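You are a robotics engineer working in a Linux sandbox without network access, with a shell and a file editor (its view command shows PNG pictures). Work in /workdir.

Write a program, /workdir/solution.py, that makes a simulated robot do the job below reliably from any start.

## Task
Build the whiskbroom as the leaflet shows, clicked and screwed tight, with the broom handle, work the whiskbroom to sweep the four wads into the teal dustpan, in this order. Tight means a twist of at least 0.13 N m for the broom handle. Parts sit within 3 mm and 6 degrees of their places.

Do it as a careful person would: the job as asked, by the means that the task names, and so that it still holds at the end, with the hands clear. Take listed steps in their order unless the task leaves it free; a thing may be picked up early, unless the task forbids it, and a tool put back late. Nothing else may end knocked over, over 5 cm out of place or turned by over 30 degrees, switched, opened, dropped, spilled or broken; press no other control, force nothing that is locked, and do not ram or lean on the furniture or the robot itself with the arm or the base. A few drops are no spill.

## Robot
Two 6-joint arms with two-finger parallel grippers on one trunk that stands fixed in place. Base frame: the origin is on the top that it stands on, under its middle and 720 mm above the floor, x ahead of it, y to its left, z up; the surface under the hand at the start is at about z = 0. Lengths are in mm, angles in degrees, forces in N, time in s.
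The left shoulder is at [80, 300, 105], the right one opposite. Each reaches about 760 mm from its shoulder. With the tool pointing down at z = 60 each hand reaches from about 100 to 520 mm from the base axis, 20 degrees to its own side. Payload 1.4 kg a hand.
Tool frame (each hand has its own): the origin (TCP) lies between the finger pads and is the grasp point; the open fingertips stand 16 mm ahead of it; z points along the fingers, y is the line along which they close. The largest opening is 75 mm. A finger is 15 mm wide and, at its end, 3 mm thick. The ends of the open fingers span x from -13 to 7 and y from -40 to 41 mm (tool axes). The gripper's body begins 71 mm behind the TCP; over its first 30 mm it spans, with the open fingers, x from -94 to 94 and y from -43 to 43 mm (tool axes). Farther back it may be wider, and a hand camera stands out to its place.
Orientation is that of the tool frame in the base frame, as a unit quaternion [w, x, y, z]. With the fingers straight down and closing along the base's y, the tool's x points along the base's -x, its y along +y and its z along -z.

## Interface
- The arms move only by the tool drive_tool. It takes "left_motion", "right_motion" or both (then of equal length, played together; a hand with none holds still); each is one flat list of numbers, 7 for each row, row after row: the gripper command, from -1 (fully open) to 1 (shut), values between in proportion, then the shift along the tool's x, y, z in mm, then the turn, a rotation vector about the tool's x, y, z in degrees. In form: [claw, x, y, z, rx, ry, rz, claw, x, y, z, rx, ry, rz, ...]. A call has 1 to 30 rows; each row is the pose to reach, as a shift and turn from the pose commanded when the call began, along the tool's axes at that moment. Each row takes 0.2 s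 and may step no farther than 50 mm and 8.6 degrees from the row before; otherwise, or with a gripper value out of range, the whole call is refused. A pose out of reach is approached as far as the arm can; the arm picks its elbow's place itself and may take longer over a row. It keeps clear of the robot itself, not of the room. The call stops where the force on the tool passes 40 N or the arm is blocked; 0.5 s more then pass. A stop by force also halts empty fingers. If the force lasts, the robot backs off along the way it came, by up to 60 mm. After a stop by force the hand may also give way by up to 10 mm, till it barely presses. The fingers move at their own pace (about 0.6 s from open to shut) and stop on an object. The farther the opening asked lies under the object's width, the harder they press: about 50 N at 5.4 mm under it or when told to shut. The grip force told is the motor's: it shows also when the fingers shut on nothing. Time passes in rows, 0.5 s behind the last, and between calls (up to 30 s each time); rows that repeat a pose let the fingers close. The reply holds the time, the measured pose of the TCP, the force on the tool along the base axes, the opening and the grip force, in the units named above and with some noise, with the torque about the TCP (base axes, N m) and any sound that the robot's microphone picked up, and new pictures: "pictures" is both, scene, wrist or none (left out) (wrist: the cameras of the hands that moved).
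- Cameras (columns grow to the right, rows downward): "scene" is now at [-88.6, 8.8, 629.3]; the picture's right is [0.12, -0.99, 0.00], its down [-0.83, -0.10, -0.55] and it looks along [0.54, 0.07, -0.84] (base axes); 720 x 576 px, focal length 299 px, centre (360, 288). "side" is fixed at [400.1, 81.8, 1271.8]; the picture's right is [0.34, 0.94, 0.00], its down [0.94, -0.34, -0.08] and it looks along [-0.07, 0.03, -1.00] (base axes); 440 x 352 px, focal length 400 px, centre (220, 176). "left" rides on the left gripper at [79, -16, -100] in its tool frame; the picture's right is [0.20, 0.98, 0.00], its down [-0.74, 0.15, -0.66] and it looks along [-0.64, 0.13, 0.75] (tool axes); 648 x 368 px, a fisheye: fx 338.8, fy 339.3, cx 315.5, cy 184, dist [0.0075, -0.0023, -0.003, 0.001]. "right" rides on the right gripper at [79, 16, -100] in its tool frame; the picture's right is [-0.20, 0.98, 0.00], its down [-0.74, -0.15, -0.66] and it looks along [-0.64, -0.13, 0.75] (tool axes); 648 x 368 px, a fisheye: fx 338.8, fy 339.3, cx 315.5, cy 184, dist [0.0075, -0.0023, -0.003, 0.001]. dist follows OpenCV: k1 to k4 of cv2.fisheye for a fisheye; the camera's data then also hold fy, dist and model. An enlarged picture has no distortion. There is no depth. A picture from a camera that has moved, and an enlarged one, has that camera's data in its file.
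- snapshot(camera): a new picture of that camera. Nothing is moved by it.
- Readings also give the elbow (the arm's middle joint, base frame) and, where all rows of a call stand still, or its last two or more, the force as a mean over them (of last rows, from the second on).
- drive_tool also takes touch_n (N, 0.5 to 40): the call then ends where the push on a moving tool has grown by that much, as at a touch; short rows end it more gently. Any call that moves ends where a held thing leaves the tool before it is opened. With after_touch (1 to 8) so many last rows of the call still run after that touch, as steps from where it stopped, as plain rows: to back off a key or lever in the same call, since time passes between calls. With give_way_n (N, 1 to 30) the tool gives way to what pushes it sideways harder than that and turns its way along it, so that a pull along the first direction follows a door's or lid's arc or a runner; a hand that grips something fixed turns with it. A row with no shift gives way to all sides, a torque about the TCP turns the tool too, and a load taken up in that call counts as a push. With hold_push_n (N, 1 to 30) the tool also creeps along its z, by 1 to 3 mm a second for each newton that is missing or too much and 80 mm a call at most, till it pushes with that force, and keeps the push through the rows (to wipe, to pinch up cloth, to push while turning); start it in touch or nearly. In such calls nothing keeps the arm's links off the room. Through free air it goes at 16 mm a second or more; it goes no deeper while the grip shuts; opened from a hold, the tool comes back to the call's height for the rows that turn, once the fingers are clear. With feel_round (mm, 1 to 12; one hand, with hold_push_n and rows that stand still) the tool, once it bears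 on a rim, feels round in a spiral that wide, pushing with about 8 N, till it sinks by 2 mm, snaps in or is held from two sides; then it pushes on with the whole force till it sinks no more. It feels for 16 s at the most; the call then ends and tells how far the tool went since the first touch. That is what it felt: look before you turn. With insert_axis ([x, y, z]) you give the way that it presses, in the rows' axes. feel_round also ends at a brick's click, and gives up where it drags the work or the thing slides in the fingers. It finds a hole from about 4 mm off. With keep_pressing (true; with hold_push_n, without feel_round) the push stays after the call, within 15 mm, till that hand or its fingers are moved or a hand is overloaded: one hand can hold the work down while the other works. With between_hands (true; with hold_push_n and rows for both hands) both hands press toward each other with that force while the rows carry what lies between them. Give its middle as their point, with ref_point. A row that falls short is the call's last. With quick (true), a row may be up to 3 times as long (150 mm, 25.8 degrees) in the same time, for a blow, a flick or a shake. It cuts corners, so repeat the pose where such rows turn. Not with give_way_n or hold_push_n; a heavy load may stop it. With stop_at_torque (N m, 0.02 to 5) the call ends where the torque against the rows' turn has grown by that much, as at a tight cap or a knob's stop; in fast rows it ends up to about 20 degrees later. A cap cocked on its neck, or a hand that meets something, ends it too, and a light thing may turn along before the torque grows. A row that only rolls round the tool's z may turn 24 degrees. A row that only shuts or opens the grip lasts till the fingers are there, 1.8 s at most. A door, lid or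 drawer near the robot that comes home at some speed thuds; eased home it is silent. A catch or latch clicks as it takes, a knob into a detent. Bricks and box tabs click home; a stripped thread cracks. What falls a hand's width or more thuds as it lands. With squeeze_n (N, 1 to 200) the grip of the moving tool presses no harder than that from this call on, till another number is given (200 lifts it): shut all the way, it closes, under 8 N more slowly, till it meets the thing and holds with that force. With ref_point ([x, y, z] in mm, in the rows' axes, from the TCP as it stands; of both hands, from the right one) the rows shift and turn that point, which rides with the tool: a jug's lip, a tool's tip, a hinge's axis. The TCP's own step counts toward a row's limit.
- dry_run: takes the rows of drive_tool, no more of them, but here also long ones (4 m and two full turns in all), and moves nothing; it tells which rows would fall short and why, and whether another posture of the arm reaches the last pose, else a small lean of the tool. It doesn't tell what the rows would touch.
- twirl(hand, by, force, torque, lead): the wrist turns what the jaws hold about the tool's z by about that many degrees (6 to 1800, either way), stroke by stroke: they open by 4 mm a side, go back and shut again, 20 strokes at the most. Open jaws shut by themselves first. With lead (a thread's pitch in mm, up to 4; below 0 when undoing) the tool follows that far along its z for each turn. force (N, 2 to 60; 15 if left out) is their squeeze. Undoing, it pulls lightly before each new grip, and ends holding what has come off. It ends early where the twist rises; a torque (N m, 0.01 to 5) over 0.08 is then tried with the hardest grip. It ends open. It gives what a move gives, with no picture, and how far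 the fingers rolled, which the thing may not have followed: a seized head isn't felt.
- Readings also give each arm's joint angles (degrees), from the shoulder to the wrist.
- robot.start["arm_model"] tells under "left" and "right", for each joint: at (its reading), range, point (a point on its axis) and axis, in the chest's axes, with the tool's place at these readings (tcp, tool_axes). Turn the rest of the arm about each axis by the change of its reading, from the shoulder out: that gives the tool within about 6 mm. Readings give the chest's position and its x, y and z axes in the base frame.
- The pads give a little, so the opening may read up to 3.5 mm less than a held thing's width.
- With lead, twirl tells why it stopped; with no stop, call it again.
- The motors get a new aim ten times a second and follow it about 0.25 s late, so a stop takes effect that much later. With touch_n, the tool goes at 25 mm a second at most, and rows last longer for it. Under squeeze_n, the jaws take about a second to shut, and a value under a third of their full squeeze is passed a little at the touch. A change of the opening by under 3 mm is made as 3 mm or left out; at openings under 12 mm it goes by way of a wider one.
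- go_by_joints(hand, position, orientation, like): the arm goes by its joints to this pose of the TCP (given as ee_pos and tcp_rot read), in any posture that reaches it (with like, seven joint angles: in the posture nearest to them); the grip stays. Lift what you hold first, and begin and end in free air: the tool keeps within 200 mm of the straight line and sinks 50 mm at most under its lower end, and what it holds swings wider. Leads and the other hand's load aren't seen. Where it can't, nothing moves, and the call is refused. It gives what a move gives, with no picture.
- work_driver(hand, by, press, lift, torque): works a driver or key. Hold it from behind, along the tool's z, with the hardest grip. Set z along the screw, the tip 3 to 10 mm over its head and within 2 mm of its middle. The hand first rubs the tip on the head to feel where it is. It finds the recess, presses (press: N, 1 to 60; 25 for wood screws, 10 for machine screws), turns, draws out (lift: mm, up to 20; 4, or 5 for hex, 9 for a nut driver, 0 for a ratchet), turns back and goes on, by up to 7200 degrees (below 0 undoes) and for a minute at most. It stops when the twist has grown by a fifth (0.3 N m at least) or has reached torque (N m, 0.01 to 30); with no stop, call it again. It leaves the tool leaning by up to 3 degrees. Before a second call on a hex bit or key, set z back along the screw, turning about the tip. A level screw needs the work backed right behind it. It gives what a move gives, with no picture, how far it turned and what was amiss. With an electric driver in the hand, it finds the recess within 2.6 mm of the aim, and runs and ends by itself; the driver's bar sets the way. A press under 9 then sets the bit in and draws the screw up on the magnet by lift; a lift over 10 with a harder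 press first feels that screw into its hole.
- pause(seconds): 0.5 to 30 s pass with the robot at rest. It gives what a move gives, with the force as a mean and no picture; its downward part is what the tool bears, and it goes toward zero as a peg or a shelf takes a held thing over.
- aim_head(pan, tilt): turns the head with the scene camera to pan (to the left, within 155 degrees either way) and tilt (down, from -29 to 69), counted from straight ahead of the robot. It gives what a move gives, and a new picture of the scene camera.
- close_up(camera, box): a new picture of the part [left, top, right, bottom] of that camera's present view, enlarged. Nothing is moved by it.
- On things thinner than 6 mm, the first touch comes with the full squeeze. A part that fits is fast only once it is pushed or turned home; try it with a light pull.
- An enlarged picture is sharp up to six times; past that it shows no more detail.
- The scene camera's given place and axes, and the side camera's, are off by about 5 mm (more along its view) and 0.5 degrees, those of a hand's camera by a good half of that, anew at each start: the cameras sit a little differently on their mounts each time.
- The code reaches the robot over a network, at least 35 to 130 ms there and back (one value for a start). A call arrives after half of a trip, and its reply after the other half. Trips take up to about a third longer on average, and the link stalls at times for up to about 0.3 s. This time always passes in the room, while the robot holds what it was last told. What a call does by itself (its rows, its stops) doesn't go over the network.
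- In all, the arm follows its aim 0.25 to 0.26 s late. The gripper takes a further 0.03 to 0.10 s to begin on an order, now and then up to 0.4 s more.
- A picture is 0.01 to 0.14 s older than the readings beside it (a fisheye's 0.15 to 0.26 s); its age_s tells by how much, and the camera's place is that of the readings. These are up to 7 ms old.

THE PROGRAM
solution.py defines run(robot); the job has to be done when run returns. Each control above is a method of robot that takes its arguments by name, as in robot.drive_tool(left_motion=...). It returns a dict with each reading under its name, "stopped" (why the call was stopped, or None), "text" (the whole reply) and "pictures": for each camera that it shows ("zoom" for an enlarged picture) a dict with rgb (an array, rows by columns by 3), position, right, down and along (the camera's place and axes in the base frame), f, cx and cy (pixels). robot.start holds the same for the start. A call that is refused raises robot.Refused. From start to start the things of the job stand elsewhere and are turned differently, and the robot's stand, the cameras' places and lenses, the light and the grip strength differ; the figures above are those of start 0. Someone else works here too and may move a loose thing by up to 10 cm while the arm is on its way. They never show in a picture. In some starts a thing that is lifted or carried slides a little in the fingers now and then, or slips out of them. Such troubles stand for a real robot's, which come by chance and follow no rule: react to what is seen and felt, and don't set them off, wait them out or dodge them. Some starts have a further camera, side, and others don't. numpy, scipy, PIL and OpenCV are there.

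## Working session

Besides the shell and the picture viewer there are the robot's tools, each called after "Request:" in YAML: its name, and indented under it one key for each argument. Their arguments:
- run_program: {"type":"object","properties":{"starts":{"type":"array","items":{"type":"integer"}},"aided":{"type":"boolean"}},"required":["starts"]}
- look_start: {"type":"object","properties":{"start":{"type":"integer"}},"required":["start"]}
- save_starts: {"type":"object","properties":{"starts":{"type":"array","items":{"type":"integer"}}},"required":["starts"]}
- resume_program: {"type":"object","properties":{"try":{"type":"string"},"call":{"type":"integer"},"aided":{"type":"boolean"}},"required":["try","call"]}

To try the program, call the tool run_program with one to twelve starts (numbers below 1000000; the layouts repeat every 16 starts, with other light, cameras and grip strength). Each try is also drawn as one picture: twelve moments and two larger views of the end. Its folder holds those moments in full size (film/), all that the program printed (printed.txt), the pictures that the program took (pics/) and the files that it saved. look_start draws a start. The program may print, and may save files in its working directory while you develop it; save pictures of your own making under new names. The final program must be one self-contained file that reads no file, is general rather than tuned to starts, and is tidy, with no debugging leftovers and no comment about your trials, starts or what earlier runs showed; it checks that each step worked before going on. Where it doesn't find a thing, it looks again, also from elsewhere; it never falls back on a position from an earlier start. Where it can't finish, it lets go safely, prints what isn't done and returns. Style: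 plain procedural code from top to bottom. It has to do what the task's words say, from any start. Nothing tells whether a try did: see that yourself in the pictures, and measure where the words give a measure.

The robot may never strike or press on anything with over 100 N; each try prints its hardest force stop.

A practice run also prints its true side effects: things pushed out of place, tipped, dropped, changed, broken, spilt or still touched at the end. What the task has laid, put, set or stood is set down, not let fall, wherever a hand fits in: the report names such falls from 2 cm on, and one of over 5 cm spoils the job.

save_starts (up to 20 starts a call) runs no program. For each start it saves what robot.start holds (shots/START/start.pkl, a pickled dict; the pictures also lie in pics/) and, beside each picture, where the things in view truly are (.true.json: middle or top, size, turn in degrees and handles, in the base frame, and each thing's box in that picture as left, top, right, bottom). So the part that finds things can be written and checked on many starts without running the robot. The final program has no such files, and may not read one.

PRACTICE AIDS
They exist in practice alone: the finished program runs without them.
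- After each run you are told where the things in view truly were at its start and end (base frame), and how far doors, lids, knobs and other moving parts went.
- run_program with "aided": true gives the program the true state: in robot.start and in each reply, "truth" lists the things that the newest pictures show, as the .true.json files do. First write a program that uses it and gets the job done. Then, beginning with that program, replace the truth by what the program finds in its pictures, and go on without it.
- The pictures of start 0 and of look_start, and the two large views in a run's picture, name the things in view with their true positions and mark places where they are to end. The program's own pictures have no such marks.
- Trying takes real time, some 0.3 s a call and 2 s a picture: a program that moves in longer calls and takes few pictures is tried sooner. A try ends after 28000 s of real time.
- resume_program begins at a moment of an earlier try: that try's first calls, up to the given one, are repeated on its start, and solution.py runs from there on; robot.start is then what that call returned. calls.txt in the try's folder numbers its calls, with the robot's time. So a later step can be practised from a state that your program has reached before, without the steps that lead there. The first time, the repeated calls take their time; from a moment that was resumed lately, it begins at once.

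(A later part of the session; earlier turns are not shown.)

```bash
cd /workdir && cat src/50_move.py src/55_grip.py
```

```text
# ---------------------------------------------------------------- keeping clear


def put_thing(name, shape, pose=np.eye(4)):
    """Note where a thing stands, so that the arms keep clear of it."""
    world["things"][name] = {"shape": shape, "pose": pose, "planes": placed_planes(shape, pose)}


def put_part(name, pose):
    put_thing(name, PARTS[name]["shape"], pose)


def pose_of(name):
    return world["things"][name]["pose"]


def all_solids(but=()):
    return [planes for name, thing in world["things"].items() if name not in but for planes in thing["planes"]]


def skin(shape, spacing):
    """Points along all edges of a shape and across its faces."""
    points = []
    for body in shape:
        corners = body["corners"]
        for a, b, c in corners[ConvexHull(corners).simplices]:
            n = int(max(length(b - a), length(c - a), length(c - b)) / spacing * 1.5) + 1
            points += [a + ((b - a) * i + (c - a) * j) / n for i in range(n + 1) for j in range(n + 1 - i)]
    points = np.array(points)
    return np.vstack([body["corners"] for body in shape]
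                     + [points[np.unique(np.floor(points / spacing), axis=0, return_index=True)[1]]])


def balls(points, radius):
    return np.c_[points, np.full(len(points), radius)]


FINGER_SKIN = skin(finger_shape(0, 1), 9)
HAND_BALLS = np.vstack([balls([(x, y, -77) for x in (-79, -55, -30, -8) for y in (-32, -11, 11, 32)], 14),
                        balls([(-72, 0, -95)], 22), balls([(-44, 0, z) for z in (-105, -125, -145, -170)], 32)])
LINK_BALLS = ((0, balls([(0, 0, z) for z in (-80, -40, 0)], 55)),
              (1, balls([(0, 0, z) for z in range(0, 265, 44)], 48)),
              (2, np.vstack([balls([(-60, 0, z) for z in range(35, 246, 35)], 45), balls([(-35, 0, -5)], 70)])),
              (3, balls([(0, 0, 37)], 42)))


def robot_balls(hand, joints, width):
    """Balls that fill the arm, the gripper and what it holds; those of the arm's foot come first."""
    arm = arms[hand]
    poses = links(hand, joints + arm["calibration"][OFFSET])
    base = base_pose(arm["calibration"])
    finger = FINGER_SKIN + (0, width / 2, 0)
    camera = carry(camera_mount(hand, arm["calibration"]), (0, 0, -10))
    on_tool = np.vstack([balls([camera], 21), balls(np.linspace(camera, (-44, 0, -113), 7)[1:5], 11), HAND_BALLS,
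                         balls(finger, 0), balls(finger * (1, -1, 1), 0), arm["load"]])
    return np.vstack([np.c_[carry(base @ poses[link], group[:, :3]), group[:, 3]]
                      for link, group in LINK_BALLS + ((6, on_tool),)])


def clearance_test(hand, but=(), width=None):
    """A function that tells how far the arm stays from everything at given joint angles."""
    solids = all_solids(but)
    width = opening(hand) if width is None else width
    other = robot_balls(OTHER[hand], read_joints(OTHER[hand]), opening(OTHER[hand]))
    other = np.vstack([other[other[:, 3] > 0], other[other[:, 3] == 0][::12] + (0, 0, 0, 8)])
    foot, arm_count = 10, sum(len(group) for _, group in LINK_BALLS)

    def gap_between(a, b):
        return (cdist(a[:, :3], b[:, :3]) - a[:, 3:] - b[:, 3]).min()

    def clearance(joints):
        own = robot_balls(hand, joints, width)
        free = own[foot:]
        return min((gaps(solids, free[:, :3]) - free[:, 3]).min(), gap_between(own, other) - 10,
                   gap_between(own[arm_count:], own[:foot]) - 5,
                   gap_between(own[arm_count:arm_count + 1], own[foot:arm_count]) + 15)

    return clearance


# ---------------------------------------------------------------- moving

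SHAKE = np.array([1, -0.8, -0.9, -1.8, 2, 2])


def play(hand, aims, **options):
    """Send joint aims as rows; gives the reason if the robot stopped early."""
    arm = arms[hand]
    for first in range(0, len(aims), 30):
        back = inverse(links(hand, arm["aim"])[-1])
        rows = []
        for aim in aims[first:first + 30]:
            step = back @ links(hand, aim)[-1]
            rows += [arm["claw"], *step[:3, 3], *turn_vector(step)]
            note_aim(hand, aim)
        reply = call("drive_tool", **{hand + "_motion": [float(x) for x in rows]}, pictures="none", **options)
        if reply["stopped"]:
            arm["aim"] = read_joints(hand)
            return reply["stopped"]
    return None


def check(hand, stopped):
    if stopped:
        raise Trouble(f"the {hand} arm was stopped: {stopped}")


def stride(hand, a, b):
    """How many rows at full speed lie between two sets of joint angles."""
    change = change_between(links(hand, a)[-1], links(hand, b)[-1])
    return max(length(change[:3]) / 44, length(change[3:]) / 7.6, np.abs(a - b).max() / 9)


def timed(hand, corners, speed):
    """Joint aims, one for each row, that ease along a path at a share of the full speed."""
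    fine = [corners[0]]
    for a, b in zip(corners, corners[1:]):
        fine += list(np.linspace(a, b, int(np.abs(a - b).max() / 3) + 2)[1:])
    way = np.cumsum([0] + [stride(hand, a, b) + 1e-9 for a, b in zip(fine, fine[1:])]) / speed
    for count in range(1, 1000):
        steps = np.minimum(1, 0.4 * np.minimum(np.arange(count) + 1, count - np.arange(count) - 0.3))
        if steps.sum() >= way[-1]:
            break
    marks = np.cumsum(steps) / steps.sum() * way[-1]
    return list(np.array([np.interp(marks, way, column) for column in np.array(fine).T]).T)


def find_path(hand, goal, margin, but=()):
    """Corners of a path to the goal's joint angles that keeps a margin except near its ends, or None."""
    clearance = clearance_test(hand, but)
    ends = (read_joints(hand), goal)
    end_gaps = [clearance(end) - 1.5 for end in ends]

    def is_clear(a, b):
        way, part = max(length((b - a) * JOINT_LEVER), 1), 0.0
        while True:
            joints = a + (b - a) * min(part, 1)
            gap = clearance(joints)
            if gap < min(margin, *(end_gap + 0.04 * length((joints - end) * JOINT_LEVER)
                                   for end, end_gap in zip(ends, end_gaps))):
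                return False
            if part >= 1:
                return True
            part += max(0.8 * gap, 8) / way

    if end_gaps[1] < -2:
        return None
    if is_clear(*ends):
        return list(ends)
    chance = np.random.default_rng(0)
    trees = [[[end]] for end in ends]
    for attempt in range(700):
        tree, other = trees[attempt % 2], trees[1 - attempt % 2]
        path = tree[chance.integers(len(tree))]
        step = chance.normal(size=6) * chance.uniform(1, 12) * (1, 1, 1, 1, 1.5, 2.5)
        via = path[-1] + step + chance.uniform(-12, 0) * np.array([0, 1, 0, chance.uniform(-1, 0.5), 0, 0])
        via = np.clip(via, JOINT_RANGE[:, 0] + 2.5, JOINT_RANGE[:, 1] - 2.5)
        if joint_room(via) < 2 or not is_clear(path[-1], via):
            continue
        tree.append(path + [via])
        nearest = min(other, key=lambda path: length((path[-1] - via) * JOINT_LEVER))
        for meeting in (nearest, other[chance.integers(len(other))]):
            if is_clear(via, meeting[-1]):
                corners = (tree[-1] + meeting[::-1])[::1 - 2 * (attempt % 2)]
                short = [0]
                while short[-1] < len(corners) - 1:
                    short.append(next(i for i in range(len(corners) - 1, short[-1], -1)
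                                      if i == short[-1] + 1 or is_clear(corners[short[-1]], corners[i])))
                return [corners[i] for i in short]
    return None


def travel(hand, goal, but=(), speed=1.0):
    """Take the arm through free air to the goal's joint angles."""
    corners = find_path(hand, goal, world["margin"], but) or find_path(hand, goal, world["margin"] / 3, but)
    if corners is None:
        raise Trouble(f"the {hand} arm found no clear way")
    arms[hand]["watching"] = False
    check(hand, play(hand, timed(hand, [arms[hand]["aim"]] + corners[1:], speed) + [goal]))


def joints_along(hand, poses):
    joints = [joints_for(hand, pose, spare=0.8) for pose in poses]
    if any(step is None for step in joints):
        raise Trouble(f"the {hand} arm does not reach that far")
    return joints


def poses_between(a, b, step):
    change = change_between(a, b)
    count = int(max(length(change[:3]) / step, length(change[3:]) / min(6, step))) + 1
    return [nudged(a, change * (i + 1) / count) for i in range(count)]


def follow(hand, poses, leads=0):
    """Lead the tool through poses, one for each row, pulling each joint ahead by its friction."""
    joints = np.array([read_joints(hand)] + joints_along(hand, poses))
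    aims = joints[1:] + FRICTION_LAG * np.clip(np.diff(joints, axis=0) / 0.06, -1, 1) + leads
    check(hand, play(hand, list(aims)))


def glide(hand, goal, step=8.0):
    """Move the tool in a straight line, by about step mm a row."""
    follow(hand, poses_between(tool_now(hand), goal, step))


def come_in(hand, start, goal, lead, shake=0):
    """Go back to a pose and come from there to the goal, with a lead on each joint.

    Friction leaves the same error each time, and more surely so if all joints are
    shaken loose first. Gives the lead that would have made up for the error.
    """
    far, near = (joints + lead for joints in joints_along(hand, [start, goal]))
    loose = far + SHAKE
    check(hand, play(hand, [far] + [loose, loose, far, far] * shake + [(far + near) / 2, near, near]))
    return near - arms[hand]["calibration"][PLAY] * arm_state(hand)[2] - read_joints(hand)


def settle(hand, start, goal, point, within, shake=0, tries=4, lead=None):
    """Come in to a pose again and again until a point that rides with the tool is where it should be.

    Height counts less than the place seen from above. Gives the joints' lead.
    """
    far, near = joints_along(hand, [start, goal])
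    if lead is None:
        lead = FRICTION_LAG * np.clip((near - far) / 0.3, -1, 1)
    for attempt in range(tries):
        better = come_in(hand, start, goal, lead, shake)
        now = tool_now(hand)
        miss = length((carry(now, point) - carry(goal, point)) * (1, 1, 0.5))
        if max(miss, length(change_between(now, goal)[3:]) / 1.3) < within * (1 + attempt / 8) or attempt == tries - 1:
            return lead
        lead = lead + (better - lead) * (1 if attempt == 0 else 0.6)


def set_jaws(hand, width, squeeze=200):
    """Open or shut the fingers with the arm at rest."""
    arms[hand]["claw"] = float(np.clip(1 - width / 37.5, -1, 1))
    play(hand, [arms[hand]["aim"]], squeeze_n=squeeze)


def hold(hand, name, pose):
    """Note that a part, which is now at this pose, rides in the hand."""
    world["things"].pop(name, None)
    in_tool = inverse(tool_now(hand)) @ pose
    arms[hand]["held"] = name, in_tool
    arms[hand]["load"] = balls(carry(in_tool, skin(PARTS[name]["shape"], 9)), 0)


def held_pose(hand):
    return tool_now(hand) @ arms[hand]["held"][1]


def let_go(hand, width, pose):
    """Open the fingers and note where the held part was left."""
    put_part(arms[hand]["held"][0], pose)
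    del arms[hand]["held"]
    arms[hand]["load"] = np.zeros((0, 4))
    set_jaws(hand, width)


# ---------------------------------------------------------------- looking


def look_at(hand, target, radius, distance, toward=None, slack=25.0, but=(), apart=()):
    """Bring the hand's camera to a clear view of a ball round the target and take its picture.

    toward is the wanted direction of the view; apart lists directions to keep away from.
    """
    arm = arms[hand]
    target = np.asarray(target, float)
    mount = camera_mount(hand, arm["calibration"])
    clearance = clearance_test(hand)
    screens = all_solids(UNSEEN + tuple(but)) + placed_planes(gripper_shape(opening(OTHER[hand])), tool_now(OTHER[hand]))
    here = read_joints(hand)
    chance = np.random.default_rng(len(arm["fixes"]))
    probes = target + np.vstack([circle(0.7 * radius, 0, 12), circle(0.35 * radius, 0, 6), (0, 0, 0)])
    sideways = max(0.05, 0.7 - radius / distance)
    options = []
    for attempt in range(2500):
        if len(options) >= 30 or (attempt > 1000 and options):
            break
        wanted = -UP if toward is None else unit(toward)
        direction = unit(wanted + chance.normal(size=3) * np.radians(slack) * 0.6 * (1 + attempt / 1500))
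        far = distance * chance.uniform(0.9, 1.2 + attempt / 2500)
        in_camera = unit([chance.uniform(-sideways, sideways), chance.uniform(-0.5, -0.2), 1])
        camera = frame(target - far * direction, direction, chance.normal(size=3)) @ inverse(frame((0, 0, 0), in_camera, (1, 0, 0)))
        joints = joints_for(hand, camera @ inverse(mount), spare=3)
        if joints is None or any(angle_between(direction, other) < 30 for other in apart):
            continue
        if clearance(joints) < world["margin"] + 3:
            continue
        fingers = placed_planes(gripper_shape(opening(hand)), camera @ inverse(mount))
        covered = hidden(screens + fingers, camera[:3, 3], probes).mean()
        options.append((angle_between(direction, wanted) / slack + 3 * far / distance + 8 * covered
                        + np.abs(joints - here).max() / 90, attempt, joints))
    for _, _, joints in sorted(options)[:4]:
        if find_path(hand, joints, world["margin"]) is not None:
            travel(hand, joints)
            rest(hand)
            return take_picture(hand, target, radius)
    raise Trouble(f"the {hand} camera found no place to look from")


def rest(hand):
    """Wait until the arm has stopped swinging."""
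    for _ in range(3):
        before = read_pose(hand)
        call("pause", seconds=0.5)
        if length(change_between(before, read_pose(hand)) * (1, 1, 1, 3, 3, 3)) < 0.8:
            break


# ---------------------------------------------------------------- choosing a grip


def hand_balls(width):
    finger = FINGER_SKIN + (0, width / 2, 0)
    return np.vstack([HAND_BALLS, balls(finger, 0), balls(finger * (1, -1, 1), 0)])


def grips(name, twins, *kinds):
    """The ways to hold a part, and the turns that leave it looking the same.

    Each kind is the height on the part's axis that is gripped, how far along the pads
    that is, the width there, the headings from which it may be taken, and a cost.
    """
    solids = placed_planes(PARTS[name]["shape"], np.eye(4))
    options = []
    for height, depth, width, headings, cost in kinds:
        around = hand_balls(width + 3)
        for toward in headings:
            for lean in range(-132, 133, 3):
                tool = leaning((0, 0, height), toward, lean) @ shift(0, 0, -depth)
                if (gaps(solids, carry(tool, around[:, :3])) - 1.2 * around[:, 3]).min() > 0:
                    options.append((tool, width, cost + abs(lean) / 40))
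    tools, widths, costs = (np.array(column) for column in zip(*options))
    return {"tools": tools, "widths": widths, "costs": costs, "twins": np.array(twins)}


def all_grips():
    half, round_ = [np.eye(4), turn_z(180)], [turn_z(yaw) for yaw in range(0, 360, 10)]

    def flipped(height):
        return round_ + [shift(0, 0, height) @ turn_x(180) @ twin for twin in round_]

    tuft = grips(TUFTS[0], half, (92, 9, 24.4, [0], 0), (92, 9, 18, [90], 0))
    return {"shoulder": grips("shoulder", half, (34, 6, 30, [90], 0), (68, 7, 10, range(0, 180, 15), 3)),
            "collar": grips("collar", flipped(12), (10.6, 9, 29, [0], 0), (6, 9, 29, [0], 0)),
            "handle": grips("handle", round_, (48, 6, 21, [0], 0)),
            "sleeve": grips("sleeve", flipped(47), (24, 6, 25.5, [0], 0), (38, 6, 25.5, [0], 0.5)),
            "cap": grips("cap", half, (10.6, 9, 25, range(0, 180, 10), 0), (6, 10, 25, range(0, 180, 10), 0)),
            **{name: tuft for name in TUFTS}}


FLOORS = ("table", "mat", "holders")
SPARE_WIDTH = 15


def backed(tool, way=35):
    """The pose from which the tool comes to a grip."""
    return shift(way * unit(UP - tool[:3, 2])) @ tool


def station(pose, *moves):
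    """A place for a part, with the motions that the hand must be able to make with it there."""
    return {"pose": pose, "moves": moves or (shift(0, 0, 40),)}


def hopeful_costs(hand, name, place):
    """What each grip on each twin of the part costs at a station, as far as reach and the ground tell."""
    ways = world["grips"][name]
    tools = place["pose"] @ ways["twins"][:, None] @ ways["tools"]
    joints = rough_joints(hand, tools)
    room = joint_room(joints)
    ok = room > 2.5
    for move in place["moves"]:
        room[ok] = np.minimum(room[ok], joint_room(rough_joints(hand, move @ tools[ok])))
        ok = room > 2.5
    half = np.broadcast_to(ways["widths"], ok.shape)[ok][:, None, None] / 2 + SPARE_WIDTH / 2
    corners = np.array([(x, side * y, z, 0, side) for side in (-1, 1) for x, y, z in ((6.5, 3, 15.5), (-6.5, 3, 15.5), (-94, 25, -51))]
                       + [(*carry(camera_mount(hand, arms[hand]["calibration"]), (0, 0, -10)), 21, 0)])
    points = corners[:, :3] + half * np.outer(corners[:, 4], (0, 1, 0))
    points = points @ tools[ok][:, :3, :3].transpose(0, 2, 1) + tools[ok][:, None, :3, 3]
    floors = [planes for floor in FLOORS for planes in world["things"][floor]["planes"]]
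    heights = gaps(floors, points.reshape(-1, 3)).reshape(-1, len(corners)) - corners[:, 3]
    costs = np.full(ok.shape, np.inf)
    costs[ok] = np.where(heights.min(1) > 1, 20 / room[ok] + 12 / (heights[:, 2:].min(1, initial=99, where=corners[2:, 2] < 0).clip(0) + 2)
                         + 10 * np.abs(tools[ok][:, 2, 1]) + np.abs(joints[ok][:, 4] - 90) / 30, np.inf)
    return costs


def crowding(hand, name, place, tool, width):
    """What it costs that other things are near when the tool grips the part at a station."""
    clearance = clearance_test(hand, (name,) + FLOORS[:2], width + SPARE_WIDTH)
    gap = 10.0
    for pose in [tool, backed(tool), backed(tool, 15)] + [move @ tool for move in place["moves"]]:
        joints = joints_for(hand, pose)
        gap = min(gap, -1 if joints is None else clearance(joints))
        if gap < 1:
            return np.inf
    return 10 / gap - 1


def spare_stations(name):
    """Free places where a part can be put down to be taken in another way."""
    part = PARTS[name]
    spots = [(-125, -40, MAT_TOP), (-125, 50, MAT_TOP)]
    points = skin(part["shape"], 12)
    others = all_solids((name,) + FLOORS)
    places = []
    for rest in part["rests"]:
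        upright = rest[2, 2] > 0.99
        if upright and name in TUFTS:
            continue
        round_ = upright and len(world["grips"][name]["twins"]) > 2
        for spot in spots + [(x, y, HOLDER_TOP) for x, y in HOLDERS[:1] if upright and name == "cap"]:
            for yaw in range(0, 1 if round_ else 180 if upright else 360, 10 if upright else 30):
                pose = shift(spot) @ turn_z(yaw) @ rest
                if gaps(others, carry(pose, points)).min() > 15:
                    places.append(station(pose))
    return places


def plan_move(hand, name, here, goal):
    """Choose how to take a part and where to bring it: to the goal, or to where it can be taken better.

    Gives the tool's pose for the grip, the width gripped, the part's new pose and whether that is the goal.
    """
    ways = world["grips"][name]
    places = [here, goal]
    costs = np.array([hopeful_costs(hand, name, place) for place in places]) + ways["costs"] / 2
    best, checked = costs.min(1), set()
    for _ in range(3000):
        to_go, take_up = [best[1]], []
        for _ in range(3 * (len(places) > 2)):
            take_up.append(best[2:] + to_go[-1])
            to_go.append((best[2:] + take_up[-1].min(1)[:, None]).min(0) + 8)
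        totals = best[0] + np.array(to_go)
        if totals.min() > 22 and len(places) == 2:
            places += spare_stations(name)
            costs = np.concatenate([costs, [hopeful_costs(hand, name, place) + ways["costs"] / 2 for place in places[2:]]])
            best = costs.min(1)
            continue
        if totals.min() == np.inf:
            break
        regrips, grip = np.unravel_index(totals.argmin(), totals.shape)
        chain = [(0, grip)]
        for later in take_up[:regrips][::-1]:
            via = (best[2:, grip] + later.min(1)).argmin()
            chain += [(via + 2, grip), (via + 2, later[via].argmin())]
            grip = chain[-1][1]
        chain = [(i, costs[i, :, grip].argmin(), grip) for i, grip in chain + [(1, grip)]]
        tools = [places[i]["pose"] @ ways["twins"][twin] @ ways["tools"][grip] for i, twin, grip in chain]
        if checked.issuperset(chain):
            return tools[0], ways["widths"][chain[0][2]], tools[1] @ inverse(tools[0]) @ here["pose"], regrips == 0
        for (i, twin, grip), tool in zip(chain, tools):
            if (i, twin, grip) not in checked:
                checked.add((i, twin, grip))
                costs[i, twin, grip] += crowding(hand, name, places[i], tool, ways["widths"][grip])
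                best[i, grip] = costs[i, :, grip].min()
    raise Trouble(f"the {hand} hand found no way to take the {name}")
```

```bash
cd /workdir && cat src/60_start.py src/70_fetch.py dev/hook.py dev/e7.py dev/e9.py
```

```text
# ---------------------------------------------------------------- getting ready


def begin(robot):
    """Set up what is known of the arms and the room before anything is seen."""
    world.clear()
    world.update({"robot": robot, "reading": robot.start, "things": {}, "margin": 12.0, "built": ["bar"], "heard": ""})
    for hand in SIDE:
        lens = robot.start["pictures"][hand]
        camera = shift(lens["position"])
        camera[:3, :3] = np.array([lens["right"], lens["down"], lens["along"]]).T
        left, _, right = np.linalg.svd(camera[:3, :3])
        camera[:3, :3] = left @ right
        calibration = CALIBRATION_GUESS.copy()
        calibration[:2] = -415, -30
        arms[hand] = {"calibration": calibration, "aim": read_joints(hand), "lag": np.zeros(6), "pull": np.zeros(6), "claw": -1.0,
                      "fixes": [], "watching": False,
                      "doubt": np.diag(CALIBRATION_DOUBT ** 2), "first": read_joints(hand),
                      "mount": inverse(read_pose(hand)) @ camera, "load": np.zeros((0, 4)),
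                      "lens": (lens["f"], (lens["cx"], lens["cy"]), lens["rgb"].shape[:2])}
    put_thing("table", [block((-900, 900), (-900, 1200), (-50, 0))])
    put_thing("mat", [MAT])
    put_thing("posts", POSTS + [SPARE_PEG])
    put_thing("parts' space", [block((-260, 130), (-410, -110), (0, 130))])
    put_thing("dustpan's space", [block((-220, 330), (320, 720), (0, 80))])
    put_part("bar", np.eye(4))
    put_thing("holders", HOLDER_BLOCKS)
    for name, (x, y) in zip(TUFTS, HOLDERS):
        put_part(name, shift(x, y, MAT_TOP))


# Joint angles from which each hand's camera sees the mat and the jig, well above everything.
SURVEY = {"left": [(40, -3, 87, 79, 92, 24), (51, 29, 53, 81, 99, 64), (12, -5, 109, 45, 42, 56),
                   (22, 16, 80, 81, 72, -34), (65, 3, 96, 75, 120, -103), (76, -47, 135, 46, 123, -98)],
          "right": [(53, 9, 79, 78, 93, 32), (44, 31, 48, 80, 95, 80), (-11, -13, 109, 72, 36, 2),
                    (28, 20, 74, 77, 36, -18), (73, 10, 93, 84, 125, -80), (55, -22, 110, 68, 102, -106)]}


def put_room(hand):
    """Note the fixed surroundings and the space behind the jig, which are known from the robot's foot."""
    base = base_pose(arms[hand]["calibration"])
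    first = arms[hand]["first"]
    base[:3, 3] += tool_at(hand, first)[:3, 3] - carry(base, links(hand, first)[-1][:3, 3])
    put_thing("room", [block((700, 800), (-900, 1200), (0, 900)), block((-300, 800), (-600, -500), (0, 900)),
                       box(30, 30, 0, 700), box(55, 55, 0, 40), block((495, 700), (100, 340), (0, 115))], base)
    put_thing("leaflet's space", [solid([(x, y, z) for x, z in ((450, 0), (620, 275), (700, 0), (700, 275))
                                         for y in (-480, 110)])], base)


def find_kit(hand):
    """Look at the kit from several sides until the arm knows where it stands."""
    views, missed = [], []
    for joints in SURVEY[hand]:
        travel(hand, np.array(joints, float))
        rest(hand)
        views.append(take_picture(hand))
        if not fix_on_kit(views[-1]):
            missed.append(views[-1])
    for view in missed:
        fix_on_kit(view)
    learn_grey(hand, [view for view in views if view["share"] > 0.5])
    return views


def rise():
    """Lift both hands out from among the things."""
    for hand in SIDE:
        play(hand, timed(hand, [arms[hand]["aim"], arms[hand]["aim"] - (0, 22, 0, 0, 0, 0)], 0.7))



def park(hand):
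    if np.abs(arms[hand]["aim"] - PARKED[hand]).max() > 1:
        travel(hand, PARKED[hand])


def get_ready():
    """Calibrate both arms on the kit and find the leaflet and the loose parts."""
    world["margin"] = 25
    put_room("left")
    rise()
    for hand in SIDE:
        views = find_kit(hand)
        put_room(hand)
        if hand == "left":
            park(hand)
    wide = [look_at("right", (-50, -270, 12), 250, 330, toward, slack=15)
            for toward in ((0.3, 0.1, -1), (0.1, -0.6, -1), (0.7, 0.5, -1))]
    for view in wide:
        fix_on_kit(view)
    find_leaflet(views + wide)
    put_part("handle", shift(HANDLE_PEG))
    find_parts(["shoulder", "sleeve", "collar", "cap"], wide, (-50, -270), 260)
    del world["things"]["parts' space"]
    world["margin"] = 12


# ---------------------------------------------------------------- fetching parts


def study(hand, target, radius, distance, toward=None, **options):
    """Look at a place; a wide picture from the same spot tells where exactly the camera is."""
    view = look_at(hand, target, radius, distance, toward, **options)
    wide = take_picture(hand)
    if fix_on_kit(wide):
        view["camera"] = wide["camera"]
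    return view


def direction_of(view, target):
    return unit(target - view["camera"][:3, 3])


def inspect(hand, name):
    """Look closely at a part from two sides; tells whether it is near where it was last seen."""
    middle, radius = middle_of(name, pose_of(name)), PARTS[name]["radius"]
    views = []
    for side in (-1, 1):
        toward = carry(turn_z(heading(middle - true_links(hand, PARKED[hand])[0][:3, 3]) + 45 * side), (1, 0, -1))
        views.append(study(hand, middle, radius + 20, 130 + 1.3 * radius, toward, but=[name],
                           apart=[direction_of(view, middle) for view in views]))
    world["things"].pop(name)
    pose, fit = best_pose(name, views, middle)
    if fit > 0.6:
        put_part(name, pose)
    return fit > 0.6


def take(hand, name, tool, width):
    """Close the fingers on a part at a pose of the tool, after a last look at it."""
    set_jaws(hand, width + SPARE_WIDTH)
    travel(hand, joints_along(hand, [backed(tool)])[0])
    rest(hand)
    pose = pose_of(name)
    middle = middle_of(name, pose)
    view = take_picture(hand, middle, PARTS[name]["radius"] + 15)
    motion, share = fit_edges([view], {name: pose}, shift(middle), np.array([1.5, 1.5, 0.7, 0.2, 0.2, 1]), 3)
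    if share < 0.3:
        raise Trouble(f"the {name} is not where it was seen")
    pose, tool = motion @ pose, motion @ tool
    glide(hand, backed(tool, 8), 6)
    settle(hand, backed(tool, 8), tool, np.zeros(3), 1.2)
    set_jaws(hand, 0)
    if abs(opening(hand) - width + 1) > 4:
        set_jaws(hand, width + SPARE_WIDTH)
        glide(hand, backed(tool))
        raise Trouble(f"the fingers missed the {name}")
    off_middle = carry(inverse(tool_now(hand)), tool[:3, 3])[1]
    hold(hand, name, shift(-off_middle * tool[:3, 1]) @ pose)


def tool_for(hand, pose):
    """The tool's pose that brings the held part to a pose."""
    return pose @ inverse(arms[hand]["held"][1])


def set_down(hand, pose):
    """Stand the held part at a pose and take the hand away."""
    travel(hand, joints_along(hand, [shift(0, 0, 15) @ tool_for(hand, pose)])[0])
    rest(hand)
    check_hold(hand, [take_picture(hand, middle_of(*held(hand)), PARTS[held(hand)[0]]["radius"] + 10)])
    tool = tool_for(hand, pose)
    glide(hand, shift(0, 0, 5) @ tool, 4)
    glide(hand, shift(0, 0, -0.7) @ tool, 1.5)
    let_go(hand, opening(hand) + SPARE_WIDTH, pose)
    glide(hand, backed(tool), 6)


def held(hand):
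    return arms[hand]["held"][0], held_pose(hand)


def check_hold(hand, views):
    """Measure how the part sits in the fingers."""
    name, pose = held(hand)
    motion, share = fit_edges(views, {name: pose}, tool_now(hand), np.array([3, 1, 3, 1, 5, 1.0]), 4)
    hold(hand, name, motion @ pose)
    return share


def choose_hand(name, goal):
    """The nearer hand if it finds a way to bring a part to its station, else the other one."""
    hand = "left" if pose_of(name)[1, 3] > 0 else "right"
    if name not in TUFTS or not arms[OTHER[hand]]["watching"]:
        park(OTHER[hand])
    try:
        plan_move(hand, name, station(pose_of(name)), goal)
    except Trouble:
        park(hand)
        return OTHER[hand]
    return hand


def fetch(hand, name, goal):
    """Take a part so that it can be brought to its station; gives the pose that it is to have there."""
    for _ in range(4):
        if name not in TUFTS and name != "handle" and not inspect(hand, name):
            raise Trouble(f"the {name} is not where it was seen")
        tool, width, pose, at_goal = plan_move(hand, name, station(pose_of(name)), goal)
        take(hand, name, tool, width)
        glide(hand, shift(0, 0, 45) @ tool_now(hand), 6)
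        if at_goal:
            return pose
        set_down(hand, pose)
    raise Trouble(f"the {name} could not be taken the right way")


# ---------------------------------------------------------------- fitting parts


def post_watcher(hand, joint, radius):
    """Bring the other hand's camera to where it sees the work from the side and is out of the way."""
    tuft = arms[hand]["held"][0] in TUFTS
    put_thing("work space", [block((-250, 60), (-140, 140), (0, 330)) if tuft else drum((60, 0), (60, 330))])
    sight = carry(turn_z(heading(tool_now(hand)[:3, 2]) + 90 * SIDE[hand]), (1, 0, -0.35))
    try:
        study(OTHER[hand], joint, radius, 260 if tuft else 210, sight, slack=15, but=world["built"])
    finally:
        del world["things"]["work space"]
    arms[OTHER[hand]]["watching"] = True


def look_at_broom(hand, point, radius):
    """A picture of the broom round a point; it corrects the arm's idea of where the broom stands."""
    view = take_picture(hand, point, radius)
    built = {name: pose_of(name) for name in world["built"]}
    motion, view["share"] = fit_edges([view], built, shift(point), np.array([1.5, 1.5, 1.5, 0.4, 0.4, 0.4]), 3)
    if view["share"] > 0.25:
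        view["camera"] = inverse(motion) @ view["camera"]
        arms[hand]["calibration"][:3] -= carry(motion, point) - point
    return view


def watch_joint(hand, joint, radius):
    """Measure with both cameras where the held part is over the broom."""
    return check_hold(hand, [look_at_broom(side, joint, radius) for side in (hand, OTHER[hand])])


def bearing(hand, tool, point, force):
    """The joint aims with which the tool, touching at a pose, bears straight down at a point."""
    joints = joints_along(hand, [shift(0, 0, -0.12 * force) @ tool])[0]
    return joints + lead_for(hand, joints, point, -force * UP)


def push(hand, tool, point, force):
    """Bear down on a point and ease off again; tells whether something snapped home."""
    world["heard"] = ""
    shares = (0, 0.25, 0.5, 0.75, 0.9, 1, 1, 1, 1, 0.6, 0.3, 0)
    check(hand, play(hand, [bearing(hand, tool, point, force * share) for share in shares]))
    return "snap" in world["heard"] or "click" in world["heard"]


def lower(hand, pose, way, lead, step):
    """Take the held part straight down from a pose, with the joints' lead that brought it there."""
    depths = np.r_[np.linspace(0, way, int(abs(way) / step) + 2)[1:], way]
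    down = joints_along(hand, [tool_for(hand, shift(0, 0, -depth) @ pose) for depth in depths])
    check(hand, play(hand, [joints + lead for joints in down]))


def enter(hand, seat, entry, radius, least=4):
    """Bring the held part's underside a little way onto what takes it; entry is the way from there to its seat."""
    name = arms[hand]["held"][0]
    rim = shift(0, 0, entry) @ seat
    over = shift(0, 0, 18 if name in TUFTS else 10) @ rim
    travel(hand, joints_along(hand, [tool_for(hand, over)])[0])
    look = carry(rim, (0, 0, radius / 3))
    if not arms[OTHER[hand]]["watching"]:
        post_watcher(hand, look, radius)
    rest(hand)
    watch_joint(hand, look, radius)
    glide(hand, tool_for(hand, shift(0, 0, 9) @ rim), 4)
    lead = None
    for attempt in range(7):
        start, goal = (tool_for(hand, shift(0, 0, height) @ rim) for height in (9, 2.5))
        lead = settle(hand, start, goal, arms[hand]["held"][1][:3, 3], 0.5, shake=1, lead=lead)
        watch_joint(hand, look, radius)
        if length((held_pose(hand) - rim)[:2, 3]) < (1.2 if name in TUFTS else 0.7) + 0.1 * attempt:
            lower(hand, shift(0, 0, 2.5) @ rim, 9, lead, 2)
            if held_pose(hand)[2, 3] < rim[2, 3] - least:
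                return lead
            lower(hand, held_pose(hand), -8, lead, 4)
    raise Trouble(f"the {name} did not go on")
import pickle, time, traceback
_LOG=open('log.txt','w',buffering=1); VIEWS=[]; NCALL=[0]; TRUTH={}; SEEN=set(); FORCES=[]
np.set_printoptions(precision=2,suppress=True,linewidth=170)
def log(*a): print(f"[{NCALL[0]} t={world['reading']['t']:.0f} cpu={time.process_time():.0f}]",*a,file=_LOG)
_take=take_picture
def take_picture(*a,**k):
    v=_take(*a,**k); VIEWS.append(v); v['n']=NCALL[0]; v['things']={k:t['pose'] for k,t in world['things'].items()}; v['calibration']=arms[v['hand']]['calibration'].copy(); return v
_call=call
def call(control,**k):
    NCALL[0]+=1
    r=_call(control,**k)
    for t in r.get('truth') or []: TRUTH[t['name']+(str(round(t['centre'][0]/60))+str(round(t['centre'][1]/30)) if 'tuft' in t['name'] else '')]=t
    for key in r:
        if key not in SEEN and not SEEN.add(key) and key not in world['robot'].start and 'times; it has' not in key and 'joints allow' not in key and 'mean force' not in key and key not in('truth',): log('KEY',key,str(r[key])[:300])
    for line in r.get('text','').split('\n'):
        if control!='close_up' and not line.startswith(('t:','left_','right_','chest','head','left ','right ','heard','stop')) and line.strip() and line[:25] not in SEEN:
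            log('TEXT',line[:200])
            if 'sound' not in line and 'click' not in line: SEEN.add(line[:25])
    if control=='drive_tool':
        for h in SIDE:
            if h+'_motion' in k: FORCES.append((h,NCALL[0],arms[h]['aim'].copy(),k[h+'_motion'][-7:],read_joints(h),r[h+'_force'],r[h+'_moment'],r.get('stopped')))
    if r.get('heard'): log('HEARD',r['heard'])
    if r.get('stopped'): log('STOP',r['stopped'][:110],[read_joints(h).round() for h in SIDE if h+'_motion' in k])
    return r
def dump():
    out=[{**{k:x for k,x in v.items() if k not in('log','rgb','tones','warmth')},'jpg':cv2.imencode('.jpg',v['rgb'],[1,97,cv2.IMWRITE_JPEG_SAMPLING_FACTOR,cv2.IMWRITE_JPEG_SAMPLING_FACTOR_444])[1]} for v in VIEWS]
    pickle.dump({'views':out,'forces':FORCES,'truth':TRUTH,'last':{k:v for k,v in world['reading'].items() if k!='pictures'},'arms':arms,'world':{k:v for k,v in world.items() if k not in('robot','reading','grips')},'start':{k:v for k,v in world['robot'].start.items() if k!='pictures'}},open('data.pkl','wb'))
DONE=[]
def checkpoint(name):
    DONE.append(name); call('pause',seconds=0.5)
    pickle.dump((NCALL[0],DONE,arms,{k:v for k,v in world.items() if k not in('robot','reading','grips')},TRUTH),open(f'ck_{name.replace(" ","")}.pkl','wb')); log('CHECKPOINT',name)
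def todo(name): return name not in DONE
def run(robot):
    if RESUME:
        import base64,zlib
        NCALL[0],done,a,w,t=pickle.loads(zlib.decompress(base64.b64decode(RESUME))); DONE.extend(done); arms.update(a); world.update(w); TRUTH.update(t)
        for h in SIDE: arms[h].setdefault('lag',np.zeros(6)); arms[h].setdefault('pull',np.zeros(6))
        world.update(heard='',robot=robot,reading=robot.start,grips=all_grips())
    try: experiment(robot)
    except Exception: log(traceback.format_exc()); print('ERROR')
    dump()
def true_at(name):
    b=TRUTH['bristle bar']; return carry(inverse(shift(*b['centre'][:2],0)@turn_z(b['yaw']+90)),TRUTH[name]['centre'])

def traced(f,show=lambda r:r):
    def g(*a,**k):
        r=f(*a,**k); log(f.__name__,*[x for x in a if isinstance(x,str)],show(r)); return r
    g.__name__=f.__name__
    return g
def tf(T): return 'h%.0f l%.0f %s'%(heading(T[:3,2]),angle_between(T[:3,2],-UP),'lo' if T[2,0]<0 else 'hi')
plan_move=traced(plan_move,lambda r:(tf(r[0]),r[1],r[2][:3,3].round(),r[3]))
best_pose=traced(best_pose,lambda r:(r[0][:3,3].round(1),'tilt',round(angle_between(r[0][:3,2],UP)),'yaw',round(heading(r[0][:3,0])),round(r[1],2)))
_ch=check_hold
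def check_hold(hand,views):
    a=held_pose(hand); r=_ch(hand,views)
    for v in views: v['held']=held(hand)
    log('check_hold',change_between(a,held_pose(hand)).round(1),'at',held_pose(hand)[:3,3].round(1),'share %.2f'%r,[round(float(v.get('share',-1)),2) for v in views]); return r
_st=settle
def settle(hand,start,goal,point,within,**k):
    n=NCALL[0]; r=_st(hand,start,goal,point,within,**k); log('settle',NCALL[0]-n,(carry(tool_now(hand),point)-carry(goal,point)).round(1),change_between(goal,tool_now(hand))[3:].round(1)); return r
take=traced(take,lambda r:[opening(h) for h in SIDE])
def F(h): return np.array(world['reading'][h+'_force'])
def M(h): return np.array(world['reading'][h+'_moment'])
def text(): return world['reading']['text']

def tr(name):
    t=TRUTH[name]; return true_at(name).round(1),'yaw',t['yaw']-TRUTH['bristle bar']['yaw'],'tilt',t['tilt'],'bar',TRUTH['bristle bar']['centre'],TRUTH['bristle bar']['tilt']
SEATS={"shoulder": (101, 12.7), "collar": (154.2, 22.8), "handle": (166.2, 11), "sleeve": (224.2, 57), "cap": (273.2, 8)}
FULL={'shoulder':'broom shoulder','sleeve':'grip sleeve','collar':'broom collar','cap':'hanging cap','handle':'broom handle'}
def experiment(robot):
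    if todo('ready'):
        begin(robot); world['grips']=all_grips(); get_ready(); checkpoint('ready')
    for i,sl in ((0,3),(3,0),(1,4),(4,1),(5,2),(2,5)):
        name=TUFTS[i]; hand='left'
        if not todo(name): continue
        seat=shift(0,SLOTS[sl],16.7)
        goal=station(shift(0,0,18)@seat,shift(0,0,85)); hand=choose_hand(name,goal)
        pose=fetch(hand,name,goal); seat=shift(0,0,-18)@pose
        lead=enter(hand,seat,84.3,60)
        lower(hand,shift(0,0,77.3)@seat,59.3,lead,5); log('down',change_between(pose,held_pose(hand)),F(hand))
        tool=tool_now(hand); let_go(hand,opening(hand)+10,seat); glide(hand,shift(0,0,15)@tool,6)
        world['built'].append(name)
        set_jaws(hand,0); top=shift(0,SLOTS[sl],113.7)@frame((0,0,0),tool[:3,2],tool[:3,0])@shift(-5,0,-15.5); tip=np.array([5,0,15.5])
        glide(hand,shift(0,0,10)@top,5); settle(hand,shift(0,0,10)@top,shift(0,0,3)@top,tip,1.5)
        for f in (17,25,30):
            ok=push(hand,top,carry(top,tip),f); log('push',f,ok,(carry(tool_now(hand),tip)-carry(top,tip)).round(1))
            if ok: break
        glide(hand,shift(0,0,30)@top,6)
        take_picture(OTHER[hand],(0,SLOTS[sl],112),30)['tag']='pressed'
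        checkpoint(name)
    hand='right'
    for name in ('shoulder','collar'):
        if not todo(name): continue
        park('left'); z,e=SEATS[name]
        seat=fetch(hand,name,station(shift(0,0,z),shift(0,0,e+10)))
        lead=enter(hand,seat,e,90 if name=='shoulder' else 35)
        lower(hand,shift(0,0,e-7)@seat,e-7,lead,3); log('down',change_between(seat,held_pose(hand)),F(hand))
        take_picture('left',(0,0,z),60)['tag']='down'; log(tr(FULL[name]))
        for f in (8,14,20,26,32):
            ok=push(hand,tool_for(hand,seat),seat[:3,3],f); take_picture('left',(0,0,z),60)['tag']='pushed'; log('push',f,ok,change_between(seat,held_pose(hand)),tr(FULL[name]))
            if ok or name=='collar' and f>15: break
        tool=tool_now(hand); let_go(hand,opening(hand)+15,seat); glide(hand,backed(tool),6); world['built'].append(name)
        take_picture('left',(0,0,z),60)['tag']='left'; log(tr(FULL[name]))
        checkpoint(name)
    name='handle'; z,e=SEATS[name]
    if todo('held'):
        park('left')
        world['seat']=fetch(hand,name,station(shift(0,0,z),shift(0,0,e+10),*[turn_z(-a) for a in (30,60,90)]))
        checkpoint('held')
    seat=world['seat']
    enter(hand,seat,e,40,-9); log('down',change_between(seat,held_pose(hand)),F(hand))
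    take_picture('left',(0,0,z),40)['tag']='down'; log(tr(FULL[name]))
    checkpoint('entered')
SEATS={"shoulder": (101, 12.7), "collar": (155, 22), "handle": (167, 10), "sleeve": (225, 57), "cap": (274, 8)}
FULL={'shoulder':'broom shoulder','sleeve':'grip sleeve','collar':'broom collar','cap':'hanging cap','handle':'broom handle'}
def height(hand,z):
    c=arms[hand]['calibration'][:3].copy(); v=look_at_broom(hand,np.array([0,0,170.]),28); v['tag']='h'
    m,s=fit_edges([v],{'handle':shift(0,0,z)},shift(0,0,z),np.array([.1,.1,3,.5,.5,.01]),2)
    v['held']=('handle',m@shift(0,0,z)); log('height',(m@shift(0,0,z))[:3,3],'%.2f %.2f'%(v['share'],s),(arms[hand]['calibration'][:3]-c).round(1),tr('broom handle')[:3],TRUTH['bristle bar']['centre'],TRUTH['bristle bar']['yaw']); return (m@shift(0,0,z))[2,3]
def experiment(robot):
    hand='right'; seat=shift(0,0,.8)@world['seat']; rim=shift(0,0,10)@seat; put_part('collar',shift(0,0,155)); put_part('shoulder',pose_of('shoulder'))
    glide(hand,tool_for(hand,shift(0,0,10)@rim),3)
    enter(hand,seat,10,30,3.3); log(held_pose(hand)[:3,3]); park('left')
    z=172.2; G=inverse(arms[hand]['held'][1])
    ok=[a for a in range(-130,50,5) if (j:=joints_for(hand,turn_z(a)@rim@G,3)) is not None and clearance_test(hand,('shoulder','collar'),41)(j)>8]; log('range',ok[0],ok[-1])
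    a0=0; sq=[40,40,40,200,200,200,200]; still=0; height(hand,z); last=None
    for k in range(26):
        A=np.linspace(a0,ok[0],int((a0-ok[0])/7)+2); base=shift(0,0,z-rim[2,3])@rim@G
        poses=[shift(0,0,(a-a0)*1.5/360)@turn_z(a)@base for a in A]; poses+=poses[-1:]
        follow(hand,poses,np.array([bearing(hand,p,np.array([0,0,z]),2)-joints_for(hand,p) for p in poses])); log('stroke',change_between(poses[-1],tool_now(hand)).round(1),F(hand),M(hand))
        if k==0: del arms[hand]['held']; arms[hand]['load']=np.zeros((0,4))
        set_jaws(hand,39)
        z=height(hand,z-.4); yaw=TRUTH['broom handle']['yaw']
        if last is not None and abs(wrap(yaw-last,180))<45: still+=1
        last=yaw
        a0=min(ok[-1],30); base=shift(0,0,z-rim[2,3])@rim@G
        follow(hand,[turn_z(a)@base for a in np.linspace(ok[0],a0,int((a0-ok[0])/7.5)+2)]+[turn_z(a0)@base]); e=change_between(turn_z(a0)@base,tool_now(hand))
        if still==len(sq): break
        set_jaws(hand,0,sq[still])
    put_part('handle',seat); world['built'].append('handle'); glide(hand,tool_now(hand)@shift(0,0,-35),6); checkpoint('handle')
    for name in ('sleeve','cap'):
        park('left'); z,e=SEATS[name]
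        seat=fetch(hand,name,station(shift(0,0,z),shift(0,0,e+10)))
        lead=enter(hand,seat,e,30,3.5)
        lower(hand,shift(0,0,e-6.5)@seat,e-6.5,lead,3); log('down',change_between(seat,held_pose(hand)),F(hand))
        take_picture('left',(0,0,z),60)['tag']='down'; log(tr(FULL[name]))
        for f in (6,10,15,20):
            ok=push(hand,tool_for(hand,seat),seat[:3,3],f); take_picture('left',(0,0,z),60)['tag']='pushed'; log('push',f,ok,change_between(seat,held_pose(hand)),tr(FULL[name]))
            if ok: break
        tool=tool_now(hand); let_go(hand,opening(hand)+15,seat); glide(hand,tool@shift(0,0,-35),6); world['built'].append(name)
        take_picture('left',(0,0,z),60)['tag']='left'; log(tr(FULL[name]))
        checkpoint(name)
```

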